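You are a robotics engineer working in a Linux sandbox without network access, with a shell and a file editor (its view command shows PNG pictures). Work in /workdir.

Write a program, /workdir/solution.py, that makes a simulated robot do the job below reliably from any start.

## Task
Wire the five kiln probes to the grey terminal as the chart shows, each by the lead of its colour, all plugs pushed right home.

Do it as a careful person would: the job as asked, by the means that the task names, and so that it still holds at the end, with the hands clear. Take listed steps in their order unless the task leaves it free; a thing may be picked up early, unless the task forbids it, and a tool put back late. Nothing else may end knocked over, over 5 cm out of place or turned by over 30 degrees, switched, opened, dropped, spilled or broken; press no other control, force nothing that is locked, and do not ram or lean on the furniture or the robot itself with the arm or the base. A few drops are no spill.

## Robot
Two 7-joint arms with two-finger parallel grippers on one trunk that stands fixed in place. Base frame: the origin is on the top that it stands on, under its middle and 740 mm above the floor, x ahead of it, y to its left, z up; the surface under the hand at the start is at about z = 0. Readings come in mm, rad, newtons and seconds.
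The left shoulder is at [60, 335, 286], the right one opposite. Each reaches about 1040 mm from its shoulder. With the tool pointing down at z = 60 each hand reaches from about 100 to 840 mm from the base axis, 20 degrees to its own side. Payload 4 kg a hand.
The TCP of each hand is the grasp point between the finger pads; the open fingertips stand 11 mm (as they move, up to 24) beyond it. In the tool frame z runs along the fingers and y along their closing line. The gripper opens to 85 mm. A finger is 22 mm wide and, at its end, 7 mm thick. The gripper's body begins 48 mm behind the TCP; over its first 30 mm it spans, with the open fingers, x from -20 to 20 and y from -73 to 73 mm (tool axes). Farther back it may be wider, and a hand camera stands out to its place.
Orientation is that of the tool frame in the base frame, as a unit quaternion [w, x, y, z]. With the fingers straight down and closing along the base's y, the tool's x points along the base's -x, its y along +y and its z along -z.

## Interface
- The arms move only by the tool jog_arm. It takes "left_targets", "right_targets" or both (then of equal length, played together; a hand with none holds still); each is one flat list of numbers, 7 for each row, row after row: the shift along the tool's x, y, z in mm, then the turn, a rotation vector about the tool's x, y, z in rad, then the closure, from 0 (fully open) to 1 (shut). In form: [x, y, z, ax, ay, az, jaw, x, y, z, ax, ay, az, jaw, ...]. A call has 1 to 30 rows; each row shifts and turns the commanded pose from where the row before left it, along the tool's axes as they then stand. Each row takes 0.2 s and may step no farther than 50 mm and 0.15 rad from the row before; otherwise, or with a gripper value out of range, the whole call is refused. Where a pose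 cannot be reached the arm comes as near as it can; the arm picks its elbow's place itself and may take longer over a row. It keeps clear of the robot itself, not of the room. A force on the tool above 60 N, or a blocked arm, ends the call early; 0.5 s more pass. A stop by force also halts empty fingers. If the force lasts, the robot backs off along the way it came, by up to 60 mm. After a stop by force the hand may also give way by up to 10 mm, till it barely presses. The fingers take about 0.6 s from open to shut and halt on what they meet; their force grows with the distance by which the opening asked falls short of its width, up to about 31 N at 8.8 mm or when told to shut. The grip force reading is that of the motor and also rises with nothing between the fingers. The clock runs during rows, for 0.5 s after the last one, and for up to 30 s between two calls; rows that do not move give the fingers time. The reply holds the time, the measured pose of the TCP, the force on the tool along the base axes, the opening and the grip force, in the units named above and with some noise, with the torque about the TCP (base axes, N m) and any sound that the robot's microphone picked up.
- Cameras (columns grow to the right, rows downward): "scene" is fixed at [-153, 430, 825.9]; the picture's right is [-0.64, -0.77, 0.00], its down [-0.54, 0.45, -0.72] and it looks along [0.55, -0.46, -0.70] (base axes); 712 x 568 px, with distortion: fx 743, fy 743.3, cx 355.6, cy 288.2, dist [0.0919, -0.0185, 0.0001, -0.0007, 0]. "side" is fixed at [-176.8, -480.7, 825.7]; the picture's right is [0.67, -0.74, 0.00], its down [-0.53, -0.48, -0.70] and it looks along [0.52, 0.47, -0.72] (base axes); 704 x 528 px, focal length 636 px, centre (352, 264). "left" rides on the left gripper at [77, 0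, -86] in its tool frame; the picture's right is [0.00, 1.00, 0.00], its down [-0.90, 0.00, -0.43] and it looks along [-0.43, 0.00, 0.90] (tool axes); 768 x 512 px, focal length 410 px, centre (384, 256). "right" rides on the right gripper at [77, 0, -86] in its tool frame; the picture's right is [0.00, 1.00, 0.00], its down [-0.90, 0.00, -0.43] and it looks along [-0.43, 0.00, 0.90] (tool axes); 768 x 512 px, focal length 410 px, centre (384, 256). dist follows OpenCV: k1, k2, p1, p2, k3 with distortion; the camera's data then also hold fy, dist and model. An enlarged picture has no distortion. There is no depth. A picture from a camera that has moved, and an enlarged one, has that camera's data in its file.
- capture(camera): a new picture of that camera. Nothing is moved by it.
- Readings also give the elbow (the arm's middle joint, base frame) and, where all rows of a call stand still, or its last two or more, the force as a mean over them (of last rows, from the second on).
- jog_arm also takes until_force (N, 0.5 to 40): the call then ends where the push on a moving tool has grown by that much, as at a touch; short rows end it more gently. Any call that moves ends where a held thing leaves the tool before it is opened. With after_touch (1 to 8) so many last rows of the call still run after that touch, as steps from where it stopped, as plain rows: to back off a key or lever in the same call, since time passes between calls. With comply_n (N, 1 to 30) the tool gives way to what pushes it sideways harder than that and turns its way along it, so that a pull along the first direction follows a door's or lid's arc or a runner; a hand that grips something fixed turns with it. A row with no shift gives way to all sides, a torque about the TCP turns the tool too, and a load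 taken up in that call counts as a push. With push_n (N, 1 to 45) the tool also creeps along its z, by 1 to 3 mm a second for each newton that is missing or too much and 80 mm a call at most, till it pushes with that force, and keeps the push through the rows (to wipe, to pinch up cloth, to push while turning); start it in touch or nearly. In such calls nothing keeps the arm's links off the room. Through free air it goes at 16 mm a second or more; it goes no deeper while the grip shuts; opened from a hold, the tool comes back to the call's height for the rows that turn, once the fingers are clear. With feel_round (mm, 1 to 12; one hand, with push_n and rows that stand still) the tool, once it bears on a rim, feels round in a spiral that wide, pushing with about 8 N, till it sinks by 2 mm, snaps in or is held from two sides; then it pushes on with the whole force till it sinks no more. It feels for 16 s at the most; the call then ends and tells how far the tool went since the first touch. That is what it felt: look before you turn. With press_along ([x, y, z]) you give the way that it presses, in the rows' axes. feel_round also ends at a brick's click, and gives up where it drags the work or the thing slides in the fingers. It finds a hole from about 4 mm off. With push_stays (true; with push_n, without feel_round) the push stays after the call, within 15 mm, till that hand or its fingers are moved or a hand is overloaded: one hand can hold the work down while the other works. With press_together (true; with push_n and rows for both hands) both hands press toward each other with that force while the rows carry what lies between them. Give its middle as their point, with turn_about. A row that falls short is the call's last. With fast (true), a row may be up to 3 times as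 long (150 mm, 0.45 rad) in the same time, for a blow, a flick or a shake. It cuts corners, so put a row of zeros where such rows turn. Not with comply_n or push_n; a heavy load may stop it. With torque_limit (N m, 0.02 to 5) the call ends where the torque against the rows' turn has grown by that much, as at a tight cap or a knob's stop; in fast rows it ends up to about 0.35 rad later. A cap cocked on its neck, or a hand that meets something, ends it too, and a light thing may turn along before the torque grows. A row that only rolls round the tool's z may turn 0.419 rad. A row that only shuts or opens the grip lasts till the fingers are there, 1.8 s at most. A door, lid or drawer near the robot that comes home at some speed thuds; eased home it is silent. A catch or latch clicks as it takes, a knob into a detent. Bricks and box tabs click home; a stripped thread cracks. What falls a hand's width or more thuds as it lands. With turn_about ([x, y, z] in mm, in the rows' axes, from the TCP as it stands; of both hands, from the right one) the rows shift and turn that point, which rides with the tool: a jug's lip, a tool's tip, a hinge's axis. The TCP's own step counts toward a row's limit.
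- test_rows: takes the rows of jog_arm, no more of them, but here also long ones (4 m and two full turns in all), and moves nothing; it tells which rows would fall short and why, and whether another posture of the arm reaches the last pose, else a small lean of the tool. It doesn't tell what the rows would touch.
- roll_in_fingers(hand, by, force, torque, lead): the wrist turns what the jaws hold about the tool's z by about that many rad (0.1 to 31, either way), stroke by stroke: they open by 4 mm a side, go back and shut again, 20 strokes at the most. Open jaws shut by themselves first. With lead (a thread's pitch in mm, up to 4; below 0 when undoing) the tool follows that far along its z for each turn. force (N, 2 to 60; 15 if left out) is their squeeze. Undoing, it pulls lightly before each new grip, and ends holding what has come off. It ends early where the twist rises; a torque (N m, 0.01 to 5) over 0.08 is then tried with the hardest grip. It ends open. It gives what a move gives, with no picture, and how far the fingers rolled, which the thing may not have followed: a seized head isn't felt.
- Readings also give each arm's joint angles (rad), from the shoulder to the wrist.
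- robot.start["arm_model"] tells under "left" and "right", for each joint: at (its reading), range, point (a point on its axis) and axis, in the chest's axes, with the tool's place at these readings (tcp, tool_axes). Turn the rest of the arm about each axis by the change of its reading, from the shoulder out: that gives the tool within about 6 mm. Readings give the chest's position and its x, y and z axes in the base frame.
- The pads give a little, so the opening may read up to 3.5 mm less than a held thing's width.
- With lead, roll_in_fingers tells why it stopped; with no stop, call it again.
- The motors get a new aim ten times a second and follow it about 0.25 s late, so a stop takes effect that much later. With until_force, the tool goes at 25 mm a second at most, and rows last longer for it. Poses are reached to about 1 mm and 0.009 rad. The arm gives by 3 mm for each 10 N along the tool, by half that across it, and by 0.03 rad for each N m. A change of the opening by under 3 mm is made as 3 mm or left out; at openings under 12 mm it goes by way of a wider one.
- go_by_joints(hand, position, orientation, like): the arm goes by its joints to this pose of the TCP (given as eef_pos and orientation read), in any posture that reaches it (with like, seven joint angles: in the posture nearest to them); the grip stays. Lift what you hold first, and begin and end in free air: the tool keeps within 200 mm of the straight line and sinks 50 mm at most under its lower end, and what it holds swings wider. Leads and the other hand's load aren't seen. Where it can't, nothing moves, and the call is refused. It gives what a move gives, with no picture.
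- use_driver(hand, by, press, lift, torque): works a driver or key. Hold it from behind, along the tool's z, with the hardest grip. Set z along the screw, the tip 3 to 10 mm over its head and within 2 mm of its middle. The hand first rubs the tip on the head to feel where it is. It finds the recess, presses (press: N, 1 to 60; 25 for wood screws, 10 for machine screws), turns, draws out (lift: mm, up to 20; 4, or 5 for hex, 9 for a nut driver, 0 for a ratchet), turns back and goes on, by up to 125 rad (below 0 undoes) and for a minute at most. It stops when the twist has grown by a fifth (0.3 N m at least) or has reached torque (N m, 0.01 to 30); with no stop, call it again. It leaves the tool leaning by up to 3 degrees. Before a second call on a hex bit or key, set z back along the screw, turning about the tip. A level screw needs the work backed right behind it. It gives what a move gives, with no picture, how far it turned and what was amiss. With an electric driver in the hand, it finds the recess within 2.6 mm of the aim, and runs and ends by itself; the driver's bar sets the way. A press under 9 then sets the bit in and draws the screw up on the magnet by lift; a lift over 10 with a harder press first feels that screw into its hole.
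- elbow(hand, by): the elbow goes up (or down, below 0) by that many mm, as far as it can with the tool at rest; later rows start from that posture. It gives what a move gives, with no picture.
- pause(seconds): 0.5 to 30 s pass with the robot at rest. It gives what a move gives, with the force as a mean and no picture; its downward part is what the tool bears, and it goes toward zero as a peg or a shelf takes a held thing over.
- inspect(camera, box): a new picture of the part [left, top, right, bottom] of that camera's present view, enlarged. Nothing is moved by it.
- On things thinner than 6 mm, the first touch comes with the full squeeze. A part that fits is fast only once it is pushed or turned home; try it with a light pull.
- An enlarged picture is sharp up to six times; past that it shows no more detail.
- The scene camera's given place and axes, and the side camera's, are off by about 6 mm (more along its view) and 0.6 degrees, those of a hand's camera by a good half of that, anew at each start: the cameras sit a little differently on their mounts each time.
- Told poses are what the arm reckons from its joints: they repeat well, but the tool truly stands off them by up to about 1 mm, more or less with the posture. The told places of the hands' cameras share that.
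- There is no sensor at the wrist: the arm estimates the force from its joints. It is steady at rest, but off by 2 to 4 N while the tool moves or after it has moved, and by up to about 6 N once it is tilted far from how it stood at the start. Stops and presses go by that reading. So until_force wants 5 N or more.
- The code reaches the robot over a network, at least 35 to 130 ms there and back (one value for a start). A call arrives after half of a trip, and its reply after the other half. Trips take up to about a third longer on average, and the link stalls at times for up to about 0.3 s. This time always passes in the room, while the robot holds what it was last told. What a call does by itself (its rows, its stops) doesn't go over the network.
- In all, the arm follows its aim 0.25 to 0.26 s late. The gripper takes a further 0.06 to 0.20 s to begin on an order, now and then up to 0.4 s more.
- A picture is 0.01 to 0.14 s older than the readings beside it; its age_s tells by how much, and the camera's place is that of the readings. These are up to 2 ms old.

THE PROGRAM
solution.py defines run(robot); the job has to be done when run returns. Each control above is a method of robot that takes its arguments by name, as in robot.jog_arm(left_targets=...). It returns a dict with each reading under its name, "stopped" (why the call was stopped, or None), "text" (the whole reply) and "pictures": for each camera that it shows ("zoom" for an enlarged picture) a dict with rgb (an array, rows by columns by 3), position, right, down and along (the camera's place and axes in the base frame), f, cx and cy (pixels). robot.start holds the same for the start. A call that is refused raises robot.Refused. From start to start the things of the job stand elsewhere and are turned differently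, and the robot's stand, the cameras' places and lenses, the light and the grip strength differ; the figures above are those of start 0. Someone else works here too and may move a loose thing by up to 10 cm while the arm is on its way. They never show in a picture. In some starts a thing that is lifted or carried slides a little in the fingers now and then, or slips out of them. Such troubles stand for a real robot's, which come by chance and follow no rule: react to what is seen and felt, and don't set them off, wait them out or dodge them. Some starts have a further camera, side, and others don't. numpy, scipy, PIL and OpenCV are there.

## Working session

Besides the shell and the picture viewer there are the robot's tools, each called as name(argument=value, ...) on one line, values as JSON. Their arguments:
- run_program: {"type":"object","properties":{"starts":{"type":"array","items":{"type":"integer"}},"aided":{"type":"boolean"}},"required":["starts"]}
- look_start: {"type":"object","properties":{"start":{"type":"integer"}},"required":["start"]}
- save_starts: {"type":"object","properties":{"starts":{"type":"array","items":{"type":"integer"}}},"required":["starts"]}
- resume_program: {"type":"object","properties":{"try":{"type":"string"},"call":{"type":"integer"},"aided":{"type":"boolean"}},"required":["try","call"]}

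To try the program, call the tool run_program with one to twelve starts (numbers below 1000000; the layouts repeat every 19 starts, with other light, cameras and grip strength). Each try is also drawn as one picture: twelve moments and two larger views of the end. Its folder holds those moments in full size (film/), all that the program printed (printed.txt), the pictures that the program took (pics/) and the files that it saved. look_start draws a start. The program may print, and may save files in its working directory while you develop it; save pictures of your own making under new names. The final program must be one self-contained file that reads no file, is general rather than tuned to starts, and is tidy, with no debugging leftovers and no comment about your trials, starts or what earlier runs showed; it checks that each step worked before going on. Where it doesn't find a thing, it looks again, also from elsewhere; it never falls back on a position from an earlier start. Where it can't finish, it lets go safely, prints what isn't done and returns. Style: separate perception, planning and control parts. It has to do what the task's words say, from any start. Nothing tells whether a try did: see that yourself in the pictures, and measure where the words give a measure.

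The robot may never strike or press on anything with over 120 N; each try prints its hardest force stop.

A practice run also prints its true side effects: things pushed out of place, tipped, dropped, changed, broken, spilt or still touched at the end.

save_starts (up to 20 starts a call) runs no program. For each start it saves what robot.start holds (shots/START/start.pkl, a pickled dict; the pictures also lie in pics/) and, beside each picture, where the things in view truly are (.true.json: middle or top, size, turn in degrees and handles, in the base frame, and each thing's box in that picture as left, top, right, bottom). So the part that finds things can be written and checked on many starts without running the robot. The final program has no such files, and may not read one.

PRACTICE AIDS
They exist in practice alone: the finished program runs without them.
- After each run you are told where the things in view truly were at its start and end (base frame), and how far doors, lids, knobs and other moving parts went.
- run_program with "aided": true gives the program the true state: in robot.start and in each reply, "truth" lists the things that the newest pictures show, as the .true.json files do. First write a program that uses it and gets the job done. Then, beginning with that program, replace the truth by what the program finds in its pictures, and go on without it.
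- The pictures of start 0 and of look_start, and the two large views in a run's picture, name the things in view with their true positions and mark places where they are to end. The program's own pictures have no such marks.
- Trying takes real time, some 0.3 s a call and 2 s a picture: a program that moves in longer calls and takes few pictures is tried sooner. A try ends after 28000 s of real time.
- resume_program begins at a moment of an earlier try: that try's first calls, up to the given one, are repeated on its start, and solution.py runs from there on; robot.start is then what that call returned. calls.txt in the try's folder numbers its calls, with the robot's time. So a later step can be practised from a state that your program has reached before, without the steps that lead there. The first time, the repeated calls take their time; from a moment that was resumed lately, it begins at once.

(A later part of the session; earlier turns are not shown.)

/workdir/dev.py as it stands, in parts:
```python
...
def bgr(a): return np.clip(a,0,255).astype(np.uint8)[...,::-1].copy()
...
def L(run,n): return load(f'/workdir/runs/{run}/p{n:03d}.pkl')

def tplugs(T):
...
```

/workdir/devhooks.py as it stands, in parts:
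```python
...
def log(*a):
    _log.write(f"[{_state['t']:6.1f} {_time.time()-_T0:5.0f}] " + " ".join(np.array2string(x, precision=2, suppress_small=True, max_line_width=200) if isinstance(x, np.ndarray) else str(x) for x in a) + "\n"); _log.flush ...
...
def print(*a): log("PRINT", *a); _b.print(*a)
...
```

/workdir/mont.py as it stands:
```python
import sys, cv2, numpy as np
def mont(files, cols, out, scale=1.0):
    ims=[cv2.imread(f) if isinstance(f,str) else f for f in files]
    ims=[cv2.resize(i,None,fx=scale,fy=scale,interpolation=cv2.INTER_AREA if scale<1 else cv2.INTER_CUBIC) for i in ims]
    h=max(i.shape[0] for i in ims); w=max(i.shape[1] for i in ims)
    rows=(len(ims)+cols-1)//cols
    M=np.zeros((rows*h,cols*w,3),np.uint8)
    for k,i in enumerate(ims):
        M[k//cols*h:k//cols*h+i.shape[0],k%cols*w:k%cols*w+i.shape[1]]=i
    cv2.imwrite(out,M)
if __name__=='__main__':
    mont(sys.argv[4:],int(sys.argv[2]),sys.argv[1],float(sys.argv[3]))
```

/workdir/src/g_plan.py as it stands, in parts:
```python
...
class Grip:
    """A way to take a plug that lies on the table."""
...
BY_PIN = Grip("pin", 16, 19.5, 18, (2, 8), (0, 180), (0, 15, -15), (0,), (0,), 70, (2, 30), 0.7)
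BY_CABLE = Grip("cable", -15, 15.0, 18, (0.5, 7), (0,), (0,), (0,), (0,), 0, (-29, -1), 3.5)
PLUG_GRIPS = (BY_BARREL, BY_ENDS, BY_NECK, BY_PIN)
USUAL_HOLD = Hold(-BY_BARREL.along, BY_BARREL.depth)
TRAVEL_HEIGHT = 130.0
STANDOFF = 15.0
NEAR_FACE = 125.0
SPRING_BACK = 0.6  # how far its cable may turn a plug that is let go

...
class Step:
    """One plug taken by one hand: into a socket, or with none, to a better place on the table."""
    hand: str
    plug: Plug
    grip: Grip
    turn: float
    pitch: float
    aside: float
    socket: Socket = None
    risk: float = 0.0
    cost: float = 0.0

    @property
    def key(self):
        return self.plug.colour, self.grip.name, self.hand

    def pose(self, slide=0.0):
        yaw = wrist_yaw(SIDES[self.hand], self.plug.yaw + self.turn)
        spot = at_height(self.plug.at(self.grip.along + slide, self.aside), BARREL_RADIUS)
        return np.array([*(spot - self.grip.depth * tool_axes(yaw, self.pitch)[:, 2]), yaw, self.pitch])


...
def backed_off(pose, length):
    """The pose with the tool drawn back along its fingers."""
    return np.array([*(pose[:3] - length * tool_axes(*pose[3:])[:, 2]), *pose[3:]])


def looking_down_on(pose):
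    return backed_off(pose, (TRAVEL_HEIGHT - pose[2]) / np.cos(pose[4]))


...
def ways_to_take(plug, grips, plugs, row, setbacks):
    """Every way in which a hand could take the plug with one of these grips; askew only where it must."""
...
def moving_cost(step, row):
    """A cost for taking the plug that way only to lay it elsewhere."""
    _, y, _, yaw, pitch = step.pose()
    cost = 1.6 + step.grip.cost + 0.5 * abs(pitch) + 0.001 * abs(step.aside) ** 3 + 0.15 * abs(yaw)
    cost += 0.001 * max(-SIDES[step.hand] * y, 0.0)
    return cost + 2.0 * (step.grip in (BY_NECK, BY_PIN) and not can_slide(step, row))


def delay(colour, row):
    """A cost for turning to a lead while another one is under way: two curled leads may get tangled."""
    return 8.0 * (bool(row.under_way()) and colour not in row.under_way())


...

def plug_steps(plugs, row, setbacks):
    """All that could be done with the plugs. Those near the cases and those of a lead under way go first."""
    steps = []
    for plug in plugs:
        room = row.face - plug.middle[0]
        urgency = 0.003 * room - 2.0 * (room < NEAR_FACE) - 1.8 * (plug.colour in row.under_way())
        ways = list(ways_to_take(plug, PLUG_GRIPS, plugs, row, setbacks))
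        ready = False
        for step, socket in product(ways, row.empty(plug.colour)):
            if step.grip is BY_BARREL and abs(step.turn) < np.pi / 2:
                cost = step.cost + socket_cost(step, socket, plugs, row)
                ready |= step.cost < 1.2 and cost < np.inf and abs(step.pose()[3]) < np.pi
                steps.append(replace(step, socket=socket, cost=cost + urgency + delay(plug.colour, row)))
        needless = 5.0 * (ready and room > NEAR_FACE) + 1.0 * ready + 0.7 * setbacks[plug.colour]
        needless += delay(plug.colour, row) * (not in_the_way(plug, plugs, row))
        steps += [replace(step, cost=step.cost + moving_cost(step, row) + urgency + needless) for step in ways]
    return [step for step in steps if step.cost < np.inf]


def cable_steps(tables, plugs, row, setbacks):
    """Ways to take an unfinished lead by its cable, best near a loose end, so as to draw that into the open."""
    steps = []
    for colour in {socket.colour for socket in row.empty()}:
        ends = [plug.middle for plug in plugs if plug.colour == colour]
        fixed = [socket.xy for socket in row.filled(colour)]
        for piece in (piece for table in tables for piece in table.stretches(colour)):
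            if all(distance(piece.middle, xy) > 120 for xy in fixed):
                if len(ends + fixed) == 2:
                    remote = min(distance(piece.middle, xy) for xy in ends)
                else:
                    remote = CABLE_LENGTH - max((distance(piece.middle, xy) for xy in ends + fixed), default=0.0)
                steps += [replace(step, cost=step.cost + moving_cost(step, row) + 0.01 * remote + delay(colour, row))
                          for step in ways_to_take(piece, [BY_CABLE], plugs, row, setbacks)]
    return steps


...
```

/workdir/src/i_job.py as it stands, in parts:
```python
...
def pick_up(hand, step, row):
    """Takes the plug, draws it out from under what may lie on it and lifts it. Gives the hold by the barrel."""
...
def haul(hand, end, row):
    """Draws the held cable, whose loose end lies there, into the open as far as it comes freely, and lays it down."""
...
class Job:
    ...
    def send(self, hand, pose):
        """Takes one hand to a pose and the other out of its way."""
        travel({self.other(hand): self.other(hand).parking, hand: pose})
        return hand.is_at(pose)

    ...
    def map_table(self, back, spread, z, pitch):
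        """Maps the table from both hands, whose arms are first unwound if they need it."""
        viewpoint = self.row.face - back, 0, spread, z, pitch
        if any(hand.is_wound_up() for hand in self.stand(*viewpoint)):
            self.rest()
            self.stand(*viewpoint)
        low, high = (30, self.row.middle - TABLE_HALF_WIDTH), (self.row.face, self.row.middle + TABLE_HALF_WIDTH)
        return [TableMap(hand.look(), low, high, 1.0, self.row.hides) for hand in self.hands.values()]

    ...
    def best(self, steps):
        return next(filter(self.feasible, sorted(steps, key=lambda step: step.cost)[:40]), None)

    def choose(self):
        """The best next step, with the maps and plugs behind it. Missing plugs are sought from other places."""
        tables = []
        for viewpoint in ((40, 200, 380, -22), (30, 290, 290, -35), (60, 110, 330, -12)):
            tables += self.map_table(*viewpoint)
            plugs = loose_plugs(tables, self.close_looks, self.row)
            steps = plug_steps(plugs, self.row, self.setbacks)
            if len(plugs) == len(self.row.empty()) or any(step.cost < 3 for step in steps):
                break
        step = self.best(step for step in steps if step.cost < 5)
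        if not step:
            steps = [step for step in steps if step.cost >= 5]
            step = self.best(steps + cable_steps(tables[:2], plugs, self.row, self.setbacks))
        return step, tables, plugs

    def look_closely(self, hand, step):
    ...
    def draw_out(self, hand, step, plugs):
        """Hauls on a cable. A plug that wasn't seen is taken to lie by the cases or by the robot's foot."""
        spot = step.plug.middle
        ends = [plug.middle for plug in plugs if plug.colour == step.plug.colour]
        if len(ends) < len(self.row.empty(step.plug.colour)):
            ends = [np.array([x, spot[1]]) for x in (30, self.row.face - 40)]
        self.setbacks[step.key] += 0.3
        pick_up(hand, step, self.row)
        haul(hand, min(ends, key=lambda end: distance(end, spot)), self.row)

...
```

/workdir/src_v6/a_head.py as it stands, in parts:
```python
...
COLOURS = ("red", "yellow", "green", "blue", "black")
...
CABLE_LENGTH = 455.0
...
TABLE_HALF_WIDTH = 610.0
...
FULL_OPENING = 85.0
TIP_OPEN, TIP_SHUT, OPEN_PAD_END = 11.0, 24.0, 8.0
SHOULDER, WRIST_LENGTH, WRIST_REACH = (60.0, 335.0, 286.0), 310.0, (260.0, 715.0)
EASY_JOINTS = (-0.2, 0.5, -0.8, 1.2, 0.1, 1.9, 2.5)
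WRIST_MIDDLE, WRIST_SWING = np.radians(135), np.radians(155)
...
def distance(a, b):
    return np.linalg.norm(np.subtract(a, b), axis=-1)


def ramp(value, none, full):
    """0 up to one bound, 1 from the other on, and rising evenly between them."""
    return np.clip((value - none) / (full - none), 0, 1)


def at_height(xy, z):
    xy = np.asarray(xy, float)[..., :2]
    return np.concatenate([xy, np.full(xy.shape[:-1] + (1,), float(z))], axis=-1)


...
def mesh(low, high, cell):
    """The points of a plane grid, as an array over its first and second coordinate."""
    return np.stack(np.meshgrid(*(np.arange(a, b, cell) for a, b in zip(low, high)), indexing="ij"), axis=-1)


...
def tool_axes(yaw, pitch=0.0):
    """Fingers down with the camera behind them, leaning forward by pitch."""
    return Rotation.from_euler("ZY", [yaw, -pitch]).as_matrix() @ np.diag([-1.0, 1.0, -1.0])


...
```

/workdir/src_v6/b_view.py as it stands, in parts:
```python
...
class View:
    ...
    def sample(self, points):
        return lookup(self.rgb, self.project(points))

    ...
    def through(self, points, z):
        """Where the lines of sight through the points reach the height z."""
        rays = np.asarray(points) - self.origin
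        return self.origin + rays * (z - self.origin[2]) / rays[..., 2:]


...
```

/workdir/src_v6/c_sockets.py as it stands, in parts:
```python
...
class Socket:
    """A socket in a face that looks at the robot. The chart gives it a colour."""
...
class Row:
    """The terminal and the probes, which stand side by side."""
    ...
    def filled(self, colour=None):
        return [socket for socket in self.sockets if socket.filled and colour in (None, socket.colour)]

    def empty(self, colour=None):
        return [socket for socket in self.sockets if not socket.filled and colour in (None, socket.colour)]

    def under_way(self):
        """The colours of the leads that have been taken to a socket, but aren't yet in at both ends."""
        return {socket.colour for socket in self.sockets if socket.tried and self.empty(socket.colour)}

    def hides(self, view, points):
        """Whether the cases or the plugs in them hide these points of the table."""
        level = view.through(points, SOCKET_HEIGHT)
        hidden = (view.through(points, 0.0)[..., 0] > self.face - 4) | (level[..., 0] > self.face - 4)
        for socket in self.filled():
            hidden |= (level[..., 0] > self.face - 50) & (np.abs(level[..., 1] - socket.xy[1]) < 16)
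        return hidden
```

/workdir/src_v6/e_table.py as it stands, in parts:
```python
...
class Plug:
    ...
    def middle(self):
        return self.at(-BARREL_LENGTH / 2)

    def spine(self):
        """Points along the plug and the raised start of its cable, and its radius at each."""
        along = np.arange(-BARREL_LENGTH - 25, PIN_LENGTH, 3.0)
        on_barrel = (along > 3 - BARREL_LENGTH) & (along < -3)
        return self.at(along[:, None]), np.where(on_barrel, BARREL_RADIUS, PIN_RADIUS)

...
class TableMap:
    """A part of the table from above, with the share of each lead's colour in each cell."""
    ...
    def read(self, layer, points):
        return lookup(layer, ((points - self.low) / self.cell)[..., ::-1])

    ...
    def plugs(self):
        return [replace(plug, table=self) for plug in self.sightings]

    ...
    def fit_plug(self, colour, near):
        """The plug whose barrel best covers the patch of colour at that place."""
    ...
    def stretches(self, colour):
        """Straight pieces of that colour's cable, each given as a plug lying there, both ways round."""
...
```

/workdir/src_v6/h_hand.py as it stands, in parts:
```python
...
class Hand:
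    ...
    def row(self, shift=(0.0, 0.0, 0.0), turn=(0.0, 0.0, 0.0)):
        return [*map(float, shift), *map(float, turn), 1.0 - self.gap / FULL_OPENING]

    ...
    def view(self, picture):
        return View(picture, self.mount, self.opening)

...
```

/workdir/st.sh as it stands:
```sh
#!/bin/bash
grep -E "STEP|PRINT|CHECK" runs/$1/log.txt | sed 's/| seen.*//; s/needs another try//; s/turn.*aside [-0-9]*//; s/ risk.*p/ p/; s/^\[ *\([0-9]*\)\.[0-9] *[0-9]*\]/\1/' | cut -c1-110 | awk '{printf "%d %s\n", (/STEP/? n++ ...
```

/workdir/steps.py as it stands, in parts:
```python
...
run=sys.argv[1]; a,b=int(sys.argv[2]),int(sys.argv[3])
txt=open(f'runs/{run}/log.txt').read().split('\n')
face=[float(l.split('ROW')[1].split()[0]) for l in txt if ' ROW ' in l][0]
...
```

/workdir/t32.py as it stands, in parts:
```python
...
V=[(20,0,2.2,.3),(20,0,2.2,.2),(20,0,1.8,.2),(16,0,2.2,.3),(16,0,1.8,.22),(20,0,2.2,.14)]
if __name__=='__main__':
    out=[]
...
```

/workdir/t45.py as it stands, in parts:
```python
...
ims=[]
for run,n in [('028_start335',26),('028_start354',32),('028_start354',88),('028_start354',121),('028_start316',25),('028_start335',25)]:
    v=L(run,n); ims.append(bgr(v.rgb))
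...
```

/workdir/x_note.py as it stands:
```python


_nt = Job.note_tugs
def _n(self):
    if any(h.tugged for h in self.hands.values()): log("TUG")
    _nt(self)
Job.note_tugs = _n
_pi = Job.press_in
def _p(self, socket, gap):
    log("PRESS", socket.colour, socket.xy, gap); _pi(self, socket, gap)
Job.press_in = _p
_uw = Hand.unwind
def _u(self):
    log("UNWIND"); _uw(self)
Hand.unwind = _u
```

View /workdir/view/a.png

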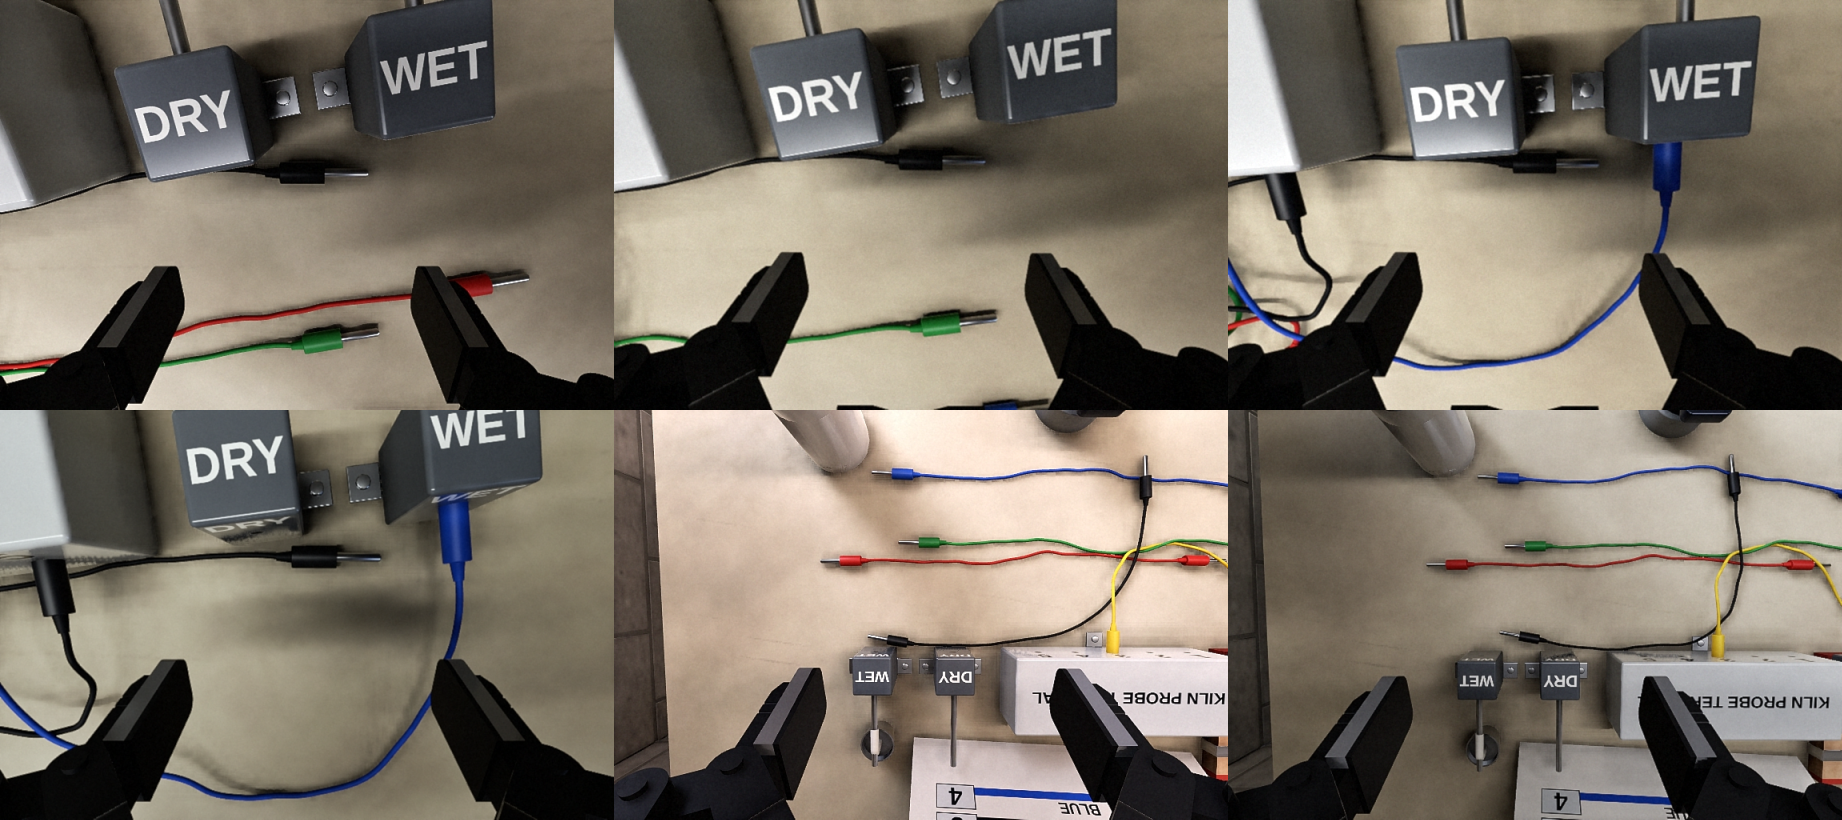

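```bash
cd /workdir && cat > t46.py <<'E'
from dev import *
import re
def row_of(run):
    l=[l for l in open(f'runs/{run}/log.txt') if ' ROW ' in l][0]
    S=eval(l[l.index('[(' ):]); return Row([Socket(np.array(s[1:]),None,False,s[0]) for s in S])
if __name__=='__main__':
  ims=[]
  for run,n in [('028_start316',14),('028_start316',18),('028_start316',25),('028_start335',25),('028_start335',28),('028_start354',31)]:
    v=L(run,n); row=row_of(run)
    t=TableMap(v,(30,row.middle-610),(row.face,row.middle+610),1.0,row.hides)
    tr=[(c,p) for c,p,d in tplugs(v.truth) if c=='black' and p[0]>300]
    c=tr[0][1][:2]
    p=t.fit_plug('black',c)
    bulk=cv2.GaussianBlur(t.shares['black'],(0,0),4.5); i,j=(c-t.low).astype(int)
    print(run,n,v.hand,'face',row.face,c,'fit',p.xy.round(),round(np.degrees(p.yaw)),round(p.score,2),'bulk',bulk[i-8:i+8,j-12:j+12].max().round(2))
    pts=mesh(c-(40,70),c+(30,70),0.25)
    a=bgr(v.sample(at_height(pts,7.5))); b=(255*t.read(t.shares['black'],pts)).astype(np.uint8); s=(255*t.read(t.seen,pts)).astype(np.uint8)
    ims.append(np.vstack([a[::-1,::-1],np.dstack([b,b,255-s])[::-1,::-1]]))
  mont(ims,3,'view/a.png',1.0)
E
python3 t46.py; awk '/STEP right black cable at \[274. -67/{f=1} f{print; if(++n>14) exit}' runs/028_start316/log.txt | sed 's/| seen.*//; s/ q \[[^]]*\]//' | cut -c1-200; awk '/STEP right black cable at \[242/{f=1} f{print; if(++n>14) exit}' runs/028_start354/log.txt | sed 's/| seen.*//; s/ q \[[^]]*\]//' | cut -c1-200
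```

```text
028_start316 14 right face 359.15 [ 343. -253.] fit [ 341. -255.] -99 0.65 bulk 0.92
028_start316 18 right face 359.15 [ 350. -254.] fit [ 349. -229.] 90 0.18 bulk 0.79
028_start316 25 right face 359.15 [ 350. -254.] fit [ 349. -229.] 90 0.19 bulk 0.8
028_start335 25 right face 360.35 [ 338. -215.] fit [ 340. -221.] -101 0.9 bulk 0.9
028_start335 28 right face 360.35 [ 338. -215.] fit [ 339. -221.] -101 0.92 bulk 0.9
028_start354 31 right face 357.5 [ 339. -213.] fit [ 339. -216.] -100 0.69 bulk 0.87
[ 999.1  1925] STEP right black cable at [274. -67.] yaw -80 turn 0 pitch 0 aside 0 -> None cost 12.33 risk 0.00 p156 
[1004.1  1928] #529   jog l 11  [499.9, 457.6, 381.8] yaw 57.2 pitch 0.3 F [-1.4, 0.0, -0.6] op 84.8 0.1  
[1004.1  1928] #529   jog r 11  [271.4, -51.0, 129.5] yaw -80.2 pitch 0.0 F [0.9, 0.1, -0.3] op 85.1 0.1  
[1004.1  1929] #530 PIC p157 capture {'camera': 'right'}
[1004.1  1929] CLOSE [277.53 -65.61] yaw -80 score 1.00 TRUE black plug [355.0, -165.0, 50.0] rel [-126.6   62.7   79.7] tilt 90
[1005.9  1931] #531   jog r 4  [274.9, -50.5, 40.3] yaw -79.7 pitch 0.1 F [0.5, 0.8, -0.3] op 18.4 0.1  
[1007.8  1933] #532   jog r 5 {'until_force': 6} [275.5, -51.2, 24.0] yaw -79.7 pitch 0.1 F [0.1, 1.9, 1.6] op 18.4 0.1 stopped in row 5 (right hand): force 
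[1008.8  1935] #533   jog r 1  [275.4, -51.2, 23.8] yaw -79.7 pitch 0.1 F [-0.3, 1.8, 0.6] op 3.2 28.8  
[1013.3  1950] #534   jog r 5 {'until_force': 20} [276.0, -61.8, 104.2] yaw -80.5 pitch -0.2 F [2.3, -5.8, -6.8] op 3.2 28.3 stopped in row 5 (right hand): force 
[1013.3  1950] PRINT The black plug needs another try: the hand was held back.
[1015.5  1957] #535   jog r 8 {'until_force': 20} [276.6, -73.3, 119.6] yaw -81.1 pitch -0.3 F [4.2, -4.8, -9.7] op 3.2 29.0 stopped in row 3 (right hand): force 
[1020.9  1974] #536   jog r 24 {'until_force': 6} [277.2, -68.5, 29.7] yaw -81.0 pitch -0.3 F [-0.1, 0.8, 0.9] op 3.2 29.3  
[1021.9  1976] #537   jog r 1  [277.1, -68.6, 29.6] yaw -81.0 pitch -0.2 F [0.1, 0.4, 0.8] op 15.1 0.0  
[1033.0  1988] #538   jog r 30 {'until_force': 20} [276.7, -70.0, 291.0] yaw -81.0 pitch -0.3 F [0.1, 1.5, -1.5] op 15.1 0.0  
[1033.0  1988] TUG
[ 295.9   535] STEP right black cable at [242. -25.] yaw -85 turn 0 pitch 0 aside 0 -> None cost 9.19 risk 0.00 p038 
[ 302.8   537] #184   jog l 12  [500.9, 458.9, 378.8] yaw 56.8 pitch -0.3 F [0.7, -1.4, 0.2] op 84.7 0.0  
[ 302.8   537] #184   jog r 12  [240.5, -11.1, 128.9] yaw -85.1 pitch 0.3 F [0.7, -0.1, 0.1] op 84.7 0.0  
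[ 302.8   538] #185 PIC p039 capture {'camera': 'right'}
[ 302.8   538] CLOSE [259.05 -38.06] yaw -65 score 0.91 TRUE black plug [355.0, -50.0, 50.0] rel [-48.2 111.2  78.5] tilt 91
[ 304.9   541] #186   jog r 6  [252.5, -24.5, 40.4] yaw -65.0 pitch 0.1 F [0.5, -1.7, 0.2] op 17.5 0.3  
[ 306.8   544] #187   jog r 5 {'until_force': 6} [252.9, -24.1, 24.2] yaw -65.0 pitch -0.0 F [-1.0, -0.8, 0.1] op 17.5 0.7 stopped in row 5 (right hand): force 
[ 308.1   546] #188   jog r 1  [253.2, -24.1, 24.1] yaw -65.0 pitch -0.0 F [1.0, -0.6, 0.0] op 3.5 22.8  
[ 311.7   556] #189   jog r 5 {'until_force': 20} [261.7, -28.5, 84.1] yaw -65.2 pitch -0.4 F [6.8, -0.7, -6.2] op 2.4 24.1 stopped in row 4 (right hand): force 
[ 311.7   556] PRINT The black plug needs another try: the hand was held back.
[ 313.6   560] #190   jog r 8 {'until_force': 20} [268.5, -33.0, 95.6] yaw -65.5 pitch -0.8 F [6.3, -0.2, -9.1] op 2.4 25.0 stopped in row 2 (right hand): force 
[ 317.7   572] #191   jog r 18 {'until_force': 6} [265.9, -33.3, 31.6] yaw -65.5 pitch -0.6 F [-2.1, 0.4, -2.2] op 3.5 22.4  
[ 318.9   575] #192   jog r 1  [265.8, -33.2, 31.7] yaw -65.5 pitch -0.5 F [-1.7, 0.5, -2.3] op 14.7 0.2  
[ 329.7   588] #193   jog r 30 {'until_force': 20} [263.8, -33.5, 289.4] yaw -65.5 pitch -0.6 F [0.2, -0.5, -1.5] op 14.3 0.1  
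[ 329.7   588] TUG
```

View /workdir/view/a.png

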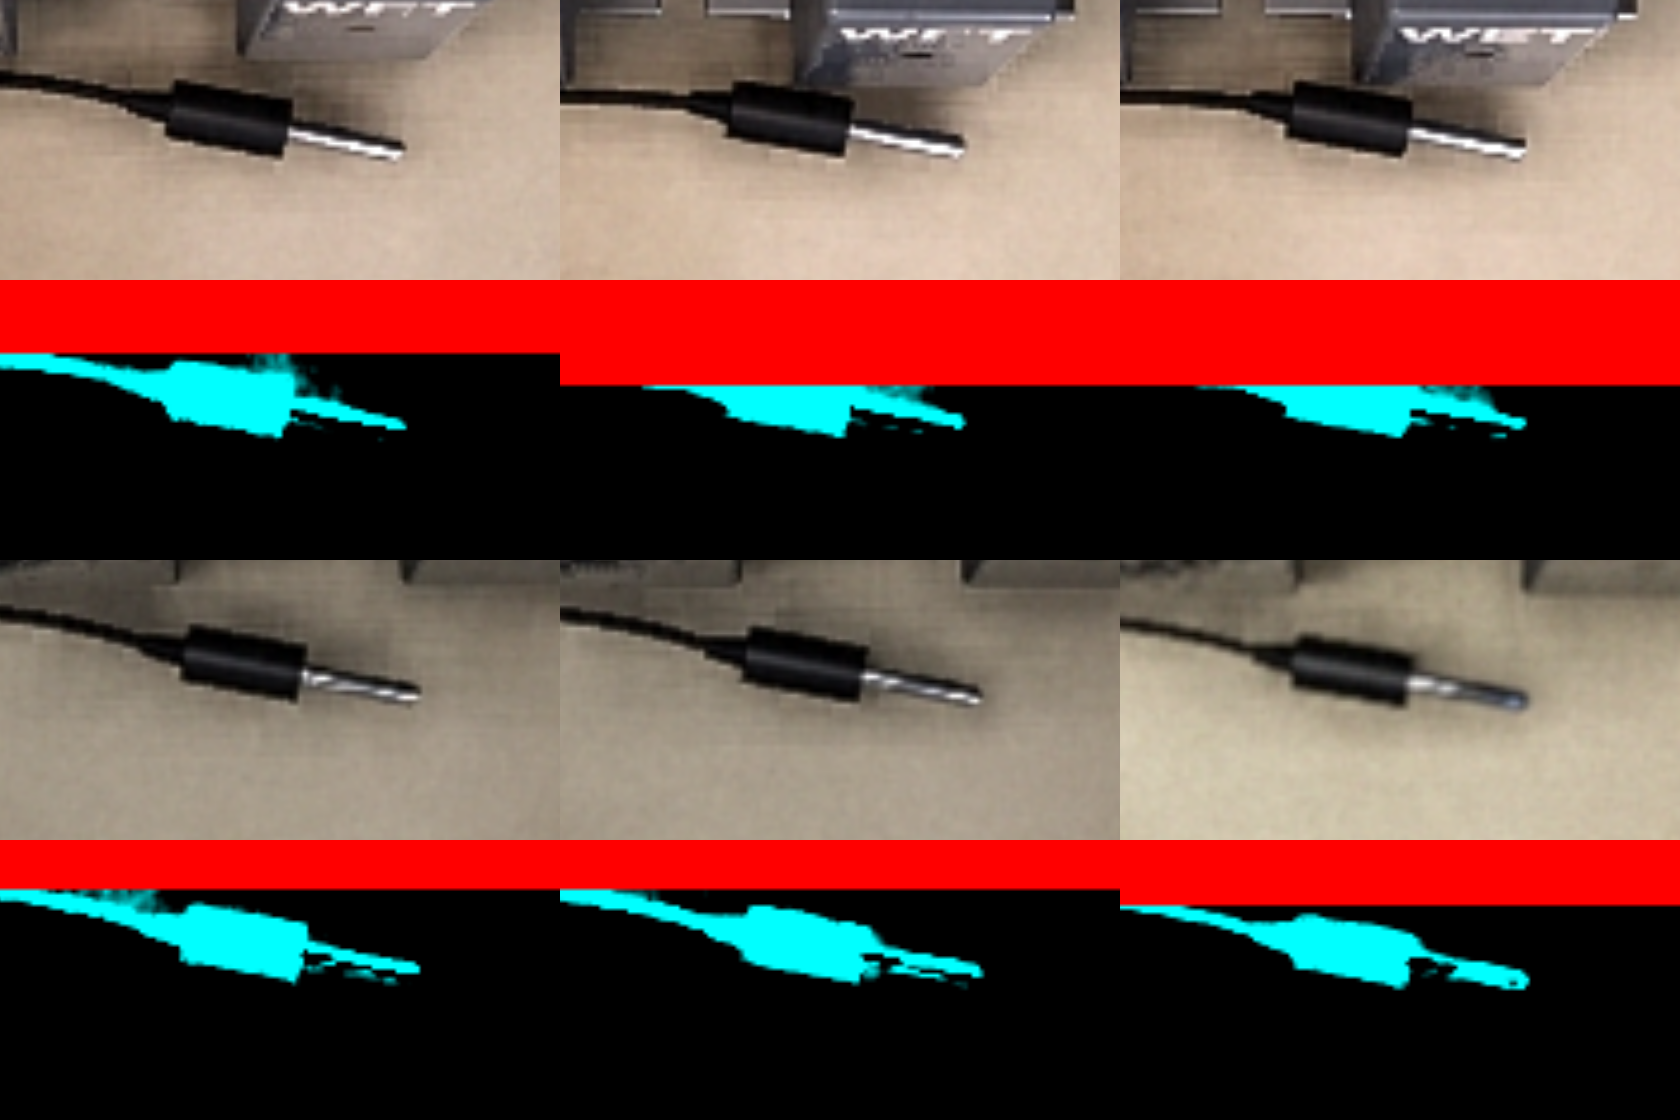

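```bash
cd /workdir && for k in 'right black cable at \[273.  -9' 'left black cable at \[272' 'left black cable at \[262. -42' 'right black cable at \[277. -64'; do awk -v k="STEP $k" '$0~k{f=1} f{print; if(++n>7) exit}' runs/028_start316/log.txt | sed 's/| seen.*//; s/ q \[[^]]*\]//; s/TRUE.*//' | grep -v "jog . 1[0-9]" | cut -c14-150; done; cat > t45.py <<'E'
from dev import *
ims=[]
for run,n in [('028_start316',34),('028_start316',41),('028_start316',164),('028_start316',171)]:
    v=L(run,n); ims.append(bgr(v.rgb))
mont(ims,2,'view/a.png',1.0)
E
python3 t45.py
```

```text
awk: warning: escape sequence `\[' treated as plain `['
awk: cmd. line:1: (FILENAME=runs/028_start316/log.txt FNR=1) fatal: invalid regexp: unbalanced [: /STEP right black cable at [273.  -9/
awk: warning: escape sequence `\[' treated as plain `['
awk: cmd. line:1: (FILENAME=runs/028_start316/log.txt FNR=1) fatal: invalid regexp: unbalanced [: /STEP left black cable at [272/
awk: warning: escape sequence `\[' treated as plain `['
awk: cmd. line:1: (FILENAME=runs/028_start316/log.txt FNR=1) fatal: invalid regexp: unbalanced [: /STEP left black cable at [262. -42/
awk: warning: escape sequence `\[' treated as plain `['
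awk: cmd. line:1: (FILENAME=runs/028_start316/log.txt FNR=1) fatal: invalid regexp: unbalanced [: /STEP right black cable at [277. -64/
```

View /workdir/view/a.png

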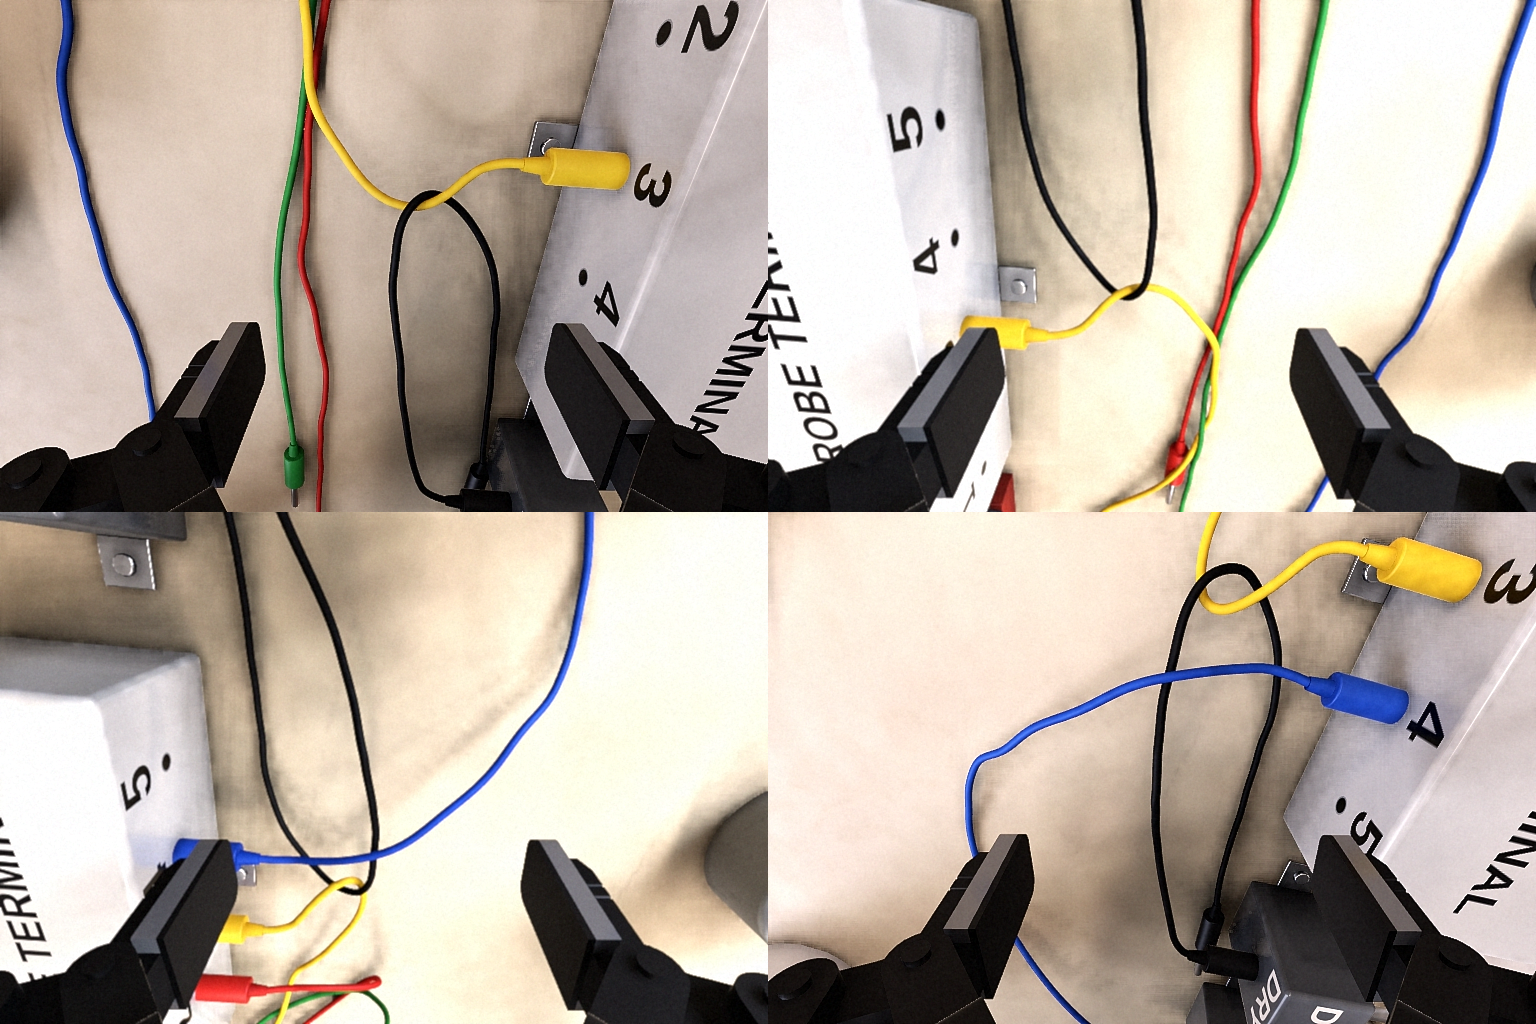

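```bash
cd /workdir && cat > t47.py <<'E'
import glob,re
from collections import Counter
R=sorted(sum((glob.glob(f'runs/{p}_*/log.txt') for p in '013 014 015 016 018 019 024 027 028'.split()),[]))
n=Counter()
for f in R:
    blks=open(f).read().split('] STEP ')[1:]
    ins=Counter(); 
    for k,b in enumerate(blks):
        h=b.split('\n')[0]; w=h.split(); col=w[1]
        seen=Counter(re.findall(r'(\w+)\(',h.split('| seen')[1]))
        n['steps']+=1
        miss=[c for c in 'red yellow green blue black'.split() if ins[c]==0 and seen[c]<2]
        n['miss']+=bool(miss)
        if '-> None' not in h and 'CLOSE none' not in b:
            ok='another try' not in b
            if ins[col]==0:
                n['first']+=1
                if seen[col]<2:
                    nxt=[]
                    for b2 in blks[k+1:]:
                        w2=b2.split('\n')[0]; nxt.append(w2.split()[1][:2]+':'+w2.split()[2][:2])
                        if w2.split()[1]==col and '-> None' not in w2 and 'CLOSE none' not in b2 and 'another' not in b2: break
                    print(f[5:17],k,col,'done',sum(ins.values()),len(nxt),' '.join(nxt[:7]))
            ins[col]+=ok
print(n,len(R))
E
python3 t47.py
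```

```text
015_start0/l 1 red done 0 13 re:en re:en re:en re:en re:en re:en re:en
015_start0/l 9 red done 0 5 re:ca re:ba bl:en bl:en bl:ba
015_start0/l 11 red done 0 3 bl:en bl:en bl:ba
015_start1/l 3 black done 0 6 re:ba re:en re:en re:ne re:ba gr:ba
015_start21/ 4 black done 0 2 bl:ba re:ba
015_start21/ 5 black done 0 1 re:ba
016_start19/ 25 yellow done 6 4 ye:ba ye:ca ye:ba ye:ba
016_start19/ 26 yellow done 6 3 ye:ca ye:ba ye:ba
016_start22/ 4 black done 0 1 bl:ba
016_start22/ 17 green done 6 7 ye:en ye:ba ye:ba ye:en ye:ba ye:ba gr:ba
016_start22/ 22 yellow done 6 1 ye:ba
016_start22/ 23 yellow done 6 6 gr:ba gr:ba gr:ba gr:en gr:en gr:ba
018_start19/ 21 yellow done 8 3 ye:en ye:ba ye:ba
018_start27/ 3 black done 0 35 bl:ca bl:ca bl:ca bl:ca bl:ca bl:ca bl:ba
018_start27/ 51 yellow done 8 3 ye:en ye:ba ye:ba
028_start259 11 black done 4 5 bl:ca bl:ca bl:ne bl:ne bl:ba
028_start316 4 black done 2 85 bl:ca bl:ca re:en re:ba bl:ca re:ba bl:ca
028_start335 5 black done 2 84 bl:ca bl:ca bl:ca bl:ca re:en re:ba re:ba
Counter({'steps': 1638, 'first': 386, 'miss': 108}) 57
```

```bash
cd /workdir && grep -l ghosts_ t*.py; cat $(grep -l ghosts_ t*.py | head -1); tail -3 ghosts_src_v6.txt
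```

```text
t24.py
# full-map check of plug finding on runs 010/012/013: flips, ghosts, misses
import re,sys,glob
import dev
from dev import *
src=sys.argv[1]
exec(''.join(open(f).read() for f in sorted(glob.glob(f'/workdir/{src}/[a-y]_*.py'))))
tot=Counter(); G=[]
for f in sorted(sum((glob.glob(f'runs/{p}*/log.txt') for p in sys.argv[2:]),[])):
    r=f.split('/')[1]; txt=open(f).read()
    m=re.search(r'ROW (\S+) (.*)',txt)
    if not m: continue
    S0=eval(m[2]); mid=(min(s[2] for s in S0)+max(s[2] for s in S0))/2
    ns=[(int(x),False) for x in re.findall(r'STEP.* p(\d+) \|',txt)][::2]
    ns=ns+[(n-1,False) for n,_ in ns]+[(n+1,True) for n,_ in ns]
    for n,close in ns:
        try: v=L(r,n)
        except Exception: continue
        if not v.truth or close!=(v.tcp[2]<200): continue
        row=Row([Socket(np.array(s[1:]),None,False,s[0]) for s in S0])
        tp=tplugs(v.truth)
        for col,c,d in tp:
            for s in row.sockets:
                if s.colour==col and c[2]>40 and distance(c[:2],s.xy)<15: s.filled=True
        if close:
            m0=(v.tcp+v.tool[:,2]*(v.tcp[2]-7.5)/-v.tool[2,2])[:2]; T=TableMap(v,m0-100,m0+100,0.5,row.hides)
        else: T=TableMap(v,(30,mid-610),(row.face,mid+610),1.0,row.hides)
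        import gc; gc.collect()
        for p in T.plugs:
            if close and distance(p.middle,m0)>45: continue
            k='black' if p.colour=='black' else 'col'
            if not row.empty(p.colour): continue
            cands=[t for t in tp if t[0]==p.colour]
            t=min(cands,key=lambda t:distance(t[1][:2],p.middle)) if cands else None
            if t is None or distance(t[1][:2],p.middle)>25:
                tot[k,close,'ghost']+=1; G.append(f'ghost {r} {n} {close} {p.colour} {p.middle.round()} {p.score:.2f}'); continue
            if (t[1][:2]-p.middle)@heading(p.yaw)<0: tot[k,close,'flip']+=1; G.append(f'flip {r} {n} {close} {p.colour} {p.middle.round()} {p.score:.2f}')
            else: tot[k,close,'ok']+=1; tot[k,close,'weak']+=p.score<0.6
print(sorted(tot.items())); open(f'ghosts_{src}.txt','w').write('\n'.join(G)+'\n')
ghost 018_start32 88 False yellow [ 111. -223.] 0.39
ghost 018_start32 96 False yellow [ 110. -225.] 0.41
ghost 018_start32 104 False yellow [ 111. -224.] 0.41
```

```bash
cd /workdir && python3 - <<'E'
p='src/a_head.py'; s=open(p).read()
s=s.replace('''TIP_OPEN, TIP_SHUT, OPEN_PAD_END = 11.0, 24.0, 8.0
''','''TIP_OPEN, TIP_SHUT, OPEN_PAD_END = 11.0, 24.0, 8.0
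CAMERA = (77.0, 0.0, -86.0)
''')
open(p,'w').write(s)

p='src/c_sockets.py'; s=open(p).read()
s=s.replace("hidden = (view.through(points, 0.0)[..., 0] > self.face - 4) |","hidden = (view.through(points, 0.0)[..., 0] > self.face) |")
open(p,'w').write(s)

p='src/g_plan.py'; s=open(p).read()
s=s.replace('''def looking_down_on(pose):
    return backed_off(pose, (TRAVEL_HEIGHT - pose[2]) / np.cos(pose[4]))
''','''def lookout(step, row):
    """A pose just over the step's plug, and so far back that the cases don't hide it from the camera."""
    pose = step.pose()
    over = backed_off(pose, (TRAVEL_HEIGHT - pose[2]) / np.cos(pose[4]))
    camera = over[:3] + tool_axes(*pose[3:]) @ CAMERA
    limit = row.face - 20
    over[0] -= max(camera[0] - limit - 1.8 * max(limit - step.plug.middle[0], 0.0), 0.0)
    return over
''')
s=s.replace('''def plug_steps(plugs, row, setbacks):
    """All that could be done with the plugs. Those near the cases and those of a lead under way go first."""
    steps = []
    for plug in plugs:
        room = row.face - plug.middle[0]
        urgency = 0.003 * room - 2.0 * (room < NEAR_FACE) - 1.8 * (plug.colour in row.under_way())
''','''def lacking(steps, row):
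    """The colours of the leads with a loose plug that isn't seen or that none of the steps can take."""
    return {colour for colour in COLOURS
            if len({step.plug for step in steps if step.plug.colour == colour}) < len(row.empty(colour))}


def plug_steps(plugs, row, setbacks):
    """All that could be done with the plugs. Those near the cases and those of a lead under way go first.

    A lead isn't begun till both its plugs can be taken.
    """
    steps = []
    for plug in plugs:
        room = row.face - plug.middle[0]
        urgency = 0.003 * room - 2.0 * (room < NEAR_FACE) - 2.0 * ramp(room, AT_FOOT, 20)
        urgency -= 1.8 * (plug.colour in row.under_way())
''')
s=s.replace('''    return [step for step in steps if step.cost < np.inf]


def cable_steps(tables, plugs, row, setbacks):
    """Ways to take an unfinished lead by its cable, best near a loose end, so as to draw that into the open."""
    steps = []
    for colour in {socket.colour for socket in row.empty()}:
        ends = [plug.middle for plug in plugs if plug.colour == colour]
        fixed = [socket.xy for socket in row.filled(colour)]
        for piece in (piece for table in tables for piece in table.stretches(colour)):
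            if all(distance(piece.middle, xy) > 120 for xy in fixed):
                if len(ends + fixed) == 2:
                    remote = min(distance(piece.middle, xy) for xy in ends)
                else:
                    remote = CABLE_LENGTH - max((distance(piece.middle, xy) for xy in ends + fixed), default=0.0)
                steps += [replace(step, cost=step.cost + moving_cost(step, row) + 0.01 * remote + delay(colour, row))
                          for step in ways_to_take(piece, [BY_CABLE], plugs, row, setbacks)]
    return steps
''','''    steps = [step for step in steps if step.cost < np.inf]
    short = lacking(steps, row)
    return [replace(step, cost=step.cost + 8.0 * bool(step.socket and step.plug.colour in short)) for step in steps]


def cable_steps(colour, tables, plugs, row, setbacks):
    """Ways to take a lead by its cable, best near a loose end, so as to draw that into the open.

    That is urgent if the lead runs along the foot of the cases, where other leads will come to hang over it.
    """
    ends = [plug.middle for plug in plugs if plug.colour == colour]
    fixed = [socket.xy for socket in row.filled(colour)]
    pieces = [piece for table in tables for piece in table.stretches(colour)]
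    urgency = delay(colour, row)
    if len(ends + fixed) < 2 and any(row.face - piece.middle[0] < AT_FOOT for piece in pieces):
        urgency -= 7.0
    steps = []
    for piece in pieces:
        if all(distance(piece.middle, xy) > 120 for xy in fixed):
            if len(ends + fixed) == 2:
                remote = min(distance(piece.middle, xy) for xy in ends)
            else:
                remote = CABLE_LENGTH - max((distance(piece.middle, xy) for xy in ends + fixed), default=0.0)
            steps += [replace(step, cost=step.cost + moving_cost(step, row) + 0.01 * remote + urgency)
                      for step in ways_to_take(piece, [BY_CABLE], plugs, row, setbacks)]
    return steps
''')
s=s.replace("NEAR_FACE = 125.0\n","NEAR_FACE, AT_FOOT = 125.0, 60.0\n")
open(p,'w').write(s)
E
grep -n "looking_down_on\|cable_steps" src/*.py
```

```text
src/g_plan.py:261:def cable_steps(colour, tables, plugs, row, setbacks):
src/i_job.py:272:        path = [*route(hand.side, hand.pose, looking_down_on(pose)), pose, lifted(pose)]
src/i_job.py:295:            step = self.best(steps + cable_steps(tables[:2], plugs, self.row, self.setbacks))
src/i_job.py:301:        if not self.send(hand, looking_down_on(pose)):
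```

```bash
cd /workdir && python3 - <<'E'
p='src/i_job.py'; s=open(p).read()
s=s.replace("looking_down_on(pose)), pose, lifted","lookout(step, self.row)), pose, lifted")
s=s.replace("if not self.send(hand, looking_down_on(pose)):","if not self.send(hand, lookout(step, self.row)):")
s=s.replace('''            steps = plug_steps(plugs, self.row, self.setbacks)
            if len(plugs) == len(self.row.empty()) or any(step.cost < 3 for step in steps):
                break
        step = self.best(step for step in steps if step.cost < 5)
        if not step:
            steps = [step for step in steps if step.cost >= 5]
            step = self.best(steps + cable_steps(tables[:2], plugs, self.row, self.setbacks))
        return step, tables, plugs
''','''            if len(plugs) == len(self.row.empty()):
                break
        steps = plug_steps(plugs, self.row, self.setbacks)
        short, at_hand = lacking(steps, self.row), {step.plug for step in steps}

        def by_cable(colours):
            return sum((cable_steps(colour, tables[:2], at_hand, self.row, self.setbacks) for colour in colours), [])

        steps += by_cable(short)
        step = self.best(step for step in steps if step.cost < 5)
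        if not step:
            others = {socket.colour for socket in self.row.empty()} - short
            step = self.best([step for step in steps if step.cost >= 5] + by_cable(others))
        return step, tables, plugs
''')
s=s.replace('''        self.setbacks[step.key] += 0.3
        pick_up(hand, step, self.row)
        haul(''','''        self.setbacks.update({step.key: 0.3, step.plug.region: 1})
        pick_up(hand, step, self.row)
        haul(''')
s=s.replace("(self.row.face, self.row.middle + TABLE_HALF_WIDTH)","(self.row.face, self.row.middle + TABLE_HALF_WIDTH)")
open(p,'w').write(s)

p='src/g_plan.py'; s=open(p).read()
s=s.replace('''BY_CABLE = Grip("cable", -15, 15.0, 18, (0.5, 7), (0,), (0,), (0,), (0,), 0, (-29, -1), 3.5)
''','''# Shut pads also take along a raised cable that runs above them.
BY_CABLE = Grip("cable", -15, 15.0, 18, (-1, 7), (0,), (0,), (0,), (0,), 0, (-29, -1), 3.5)
''')
s=s.replace('''            steps += [replace(step, cost=step.cost + moving_cost(step, row) + 0.01 * remote + urgency)
''','''            cost = urgency + 0.01 * remote + 1.0 * setbacks[piece.region]
            steps += [replace(step, cost=step.cost + moving_cost(step, row) + cost)
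''')
open(p,'w').write(s)

p='src/e_table.py'; s=open(p).read()
s=s.replace('''    def spine(self):''','''    @property
    def region(self):
        return self.colour, *(self.middle // 70).tolist()

    def spine(self):''')
open(p,'w').write(s)
E
./build.sh dev x_note.py; (time python3 t24.py src_v6 028_start31 027_start2 018_start27 024_start21) 2>&1 | head -3 & (time python3 t24.py src 028_start31 027_start2 018_start27 024_start21) 2>&1 | head -3 | sed 's/^/NEW /'; wait
```

```text
1819 solution.py
[(('black', False, 'ghost'), 19), (('black', False, 'ok'), 125), (('black', False, 'weak'), 13), (('black', True, 'ok'), 26), (('black', True, 'weak'), 3), (('col', False, 'flip'), 1), (('col', False, 'ghost'), 22), (('col', False, 'ok'), 1129), (('col', False, 'weak'), 69), (('col', True, 'ghost'), 1), (('col', True, 'ok'), 104), (('col', True, 'weak'), 0)]

real	3m12.095s
NEW [(('black', False, 'ghost'), 19), (('black', False, 'ok'), 130), (('black', False, 'weak'), 7), (('black', True, 'ok'), 26), (('black', True, 'weak'), 3), (('col', False, 'flip'), 1), (('col', False, 'ghost'), 22), (('col', False, 'ok'), 1129), (('col', False, 'weak'), 69), (('col', True, 'ghost'), 1), (('col', True, 'ok'), 104), (('col', True, 'weak'), 0)]
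NEW 
NEW real	3m14.739s
```

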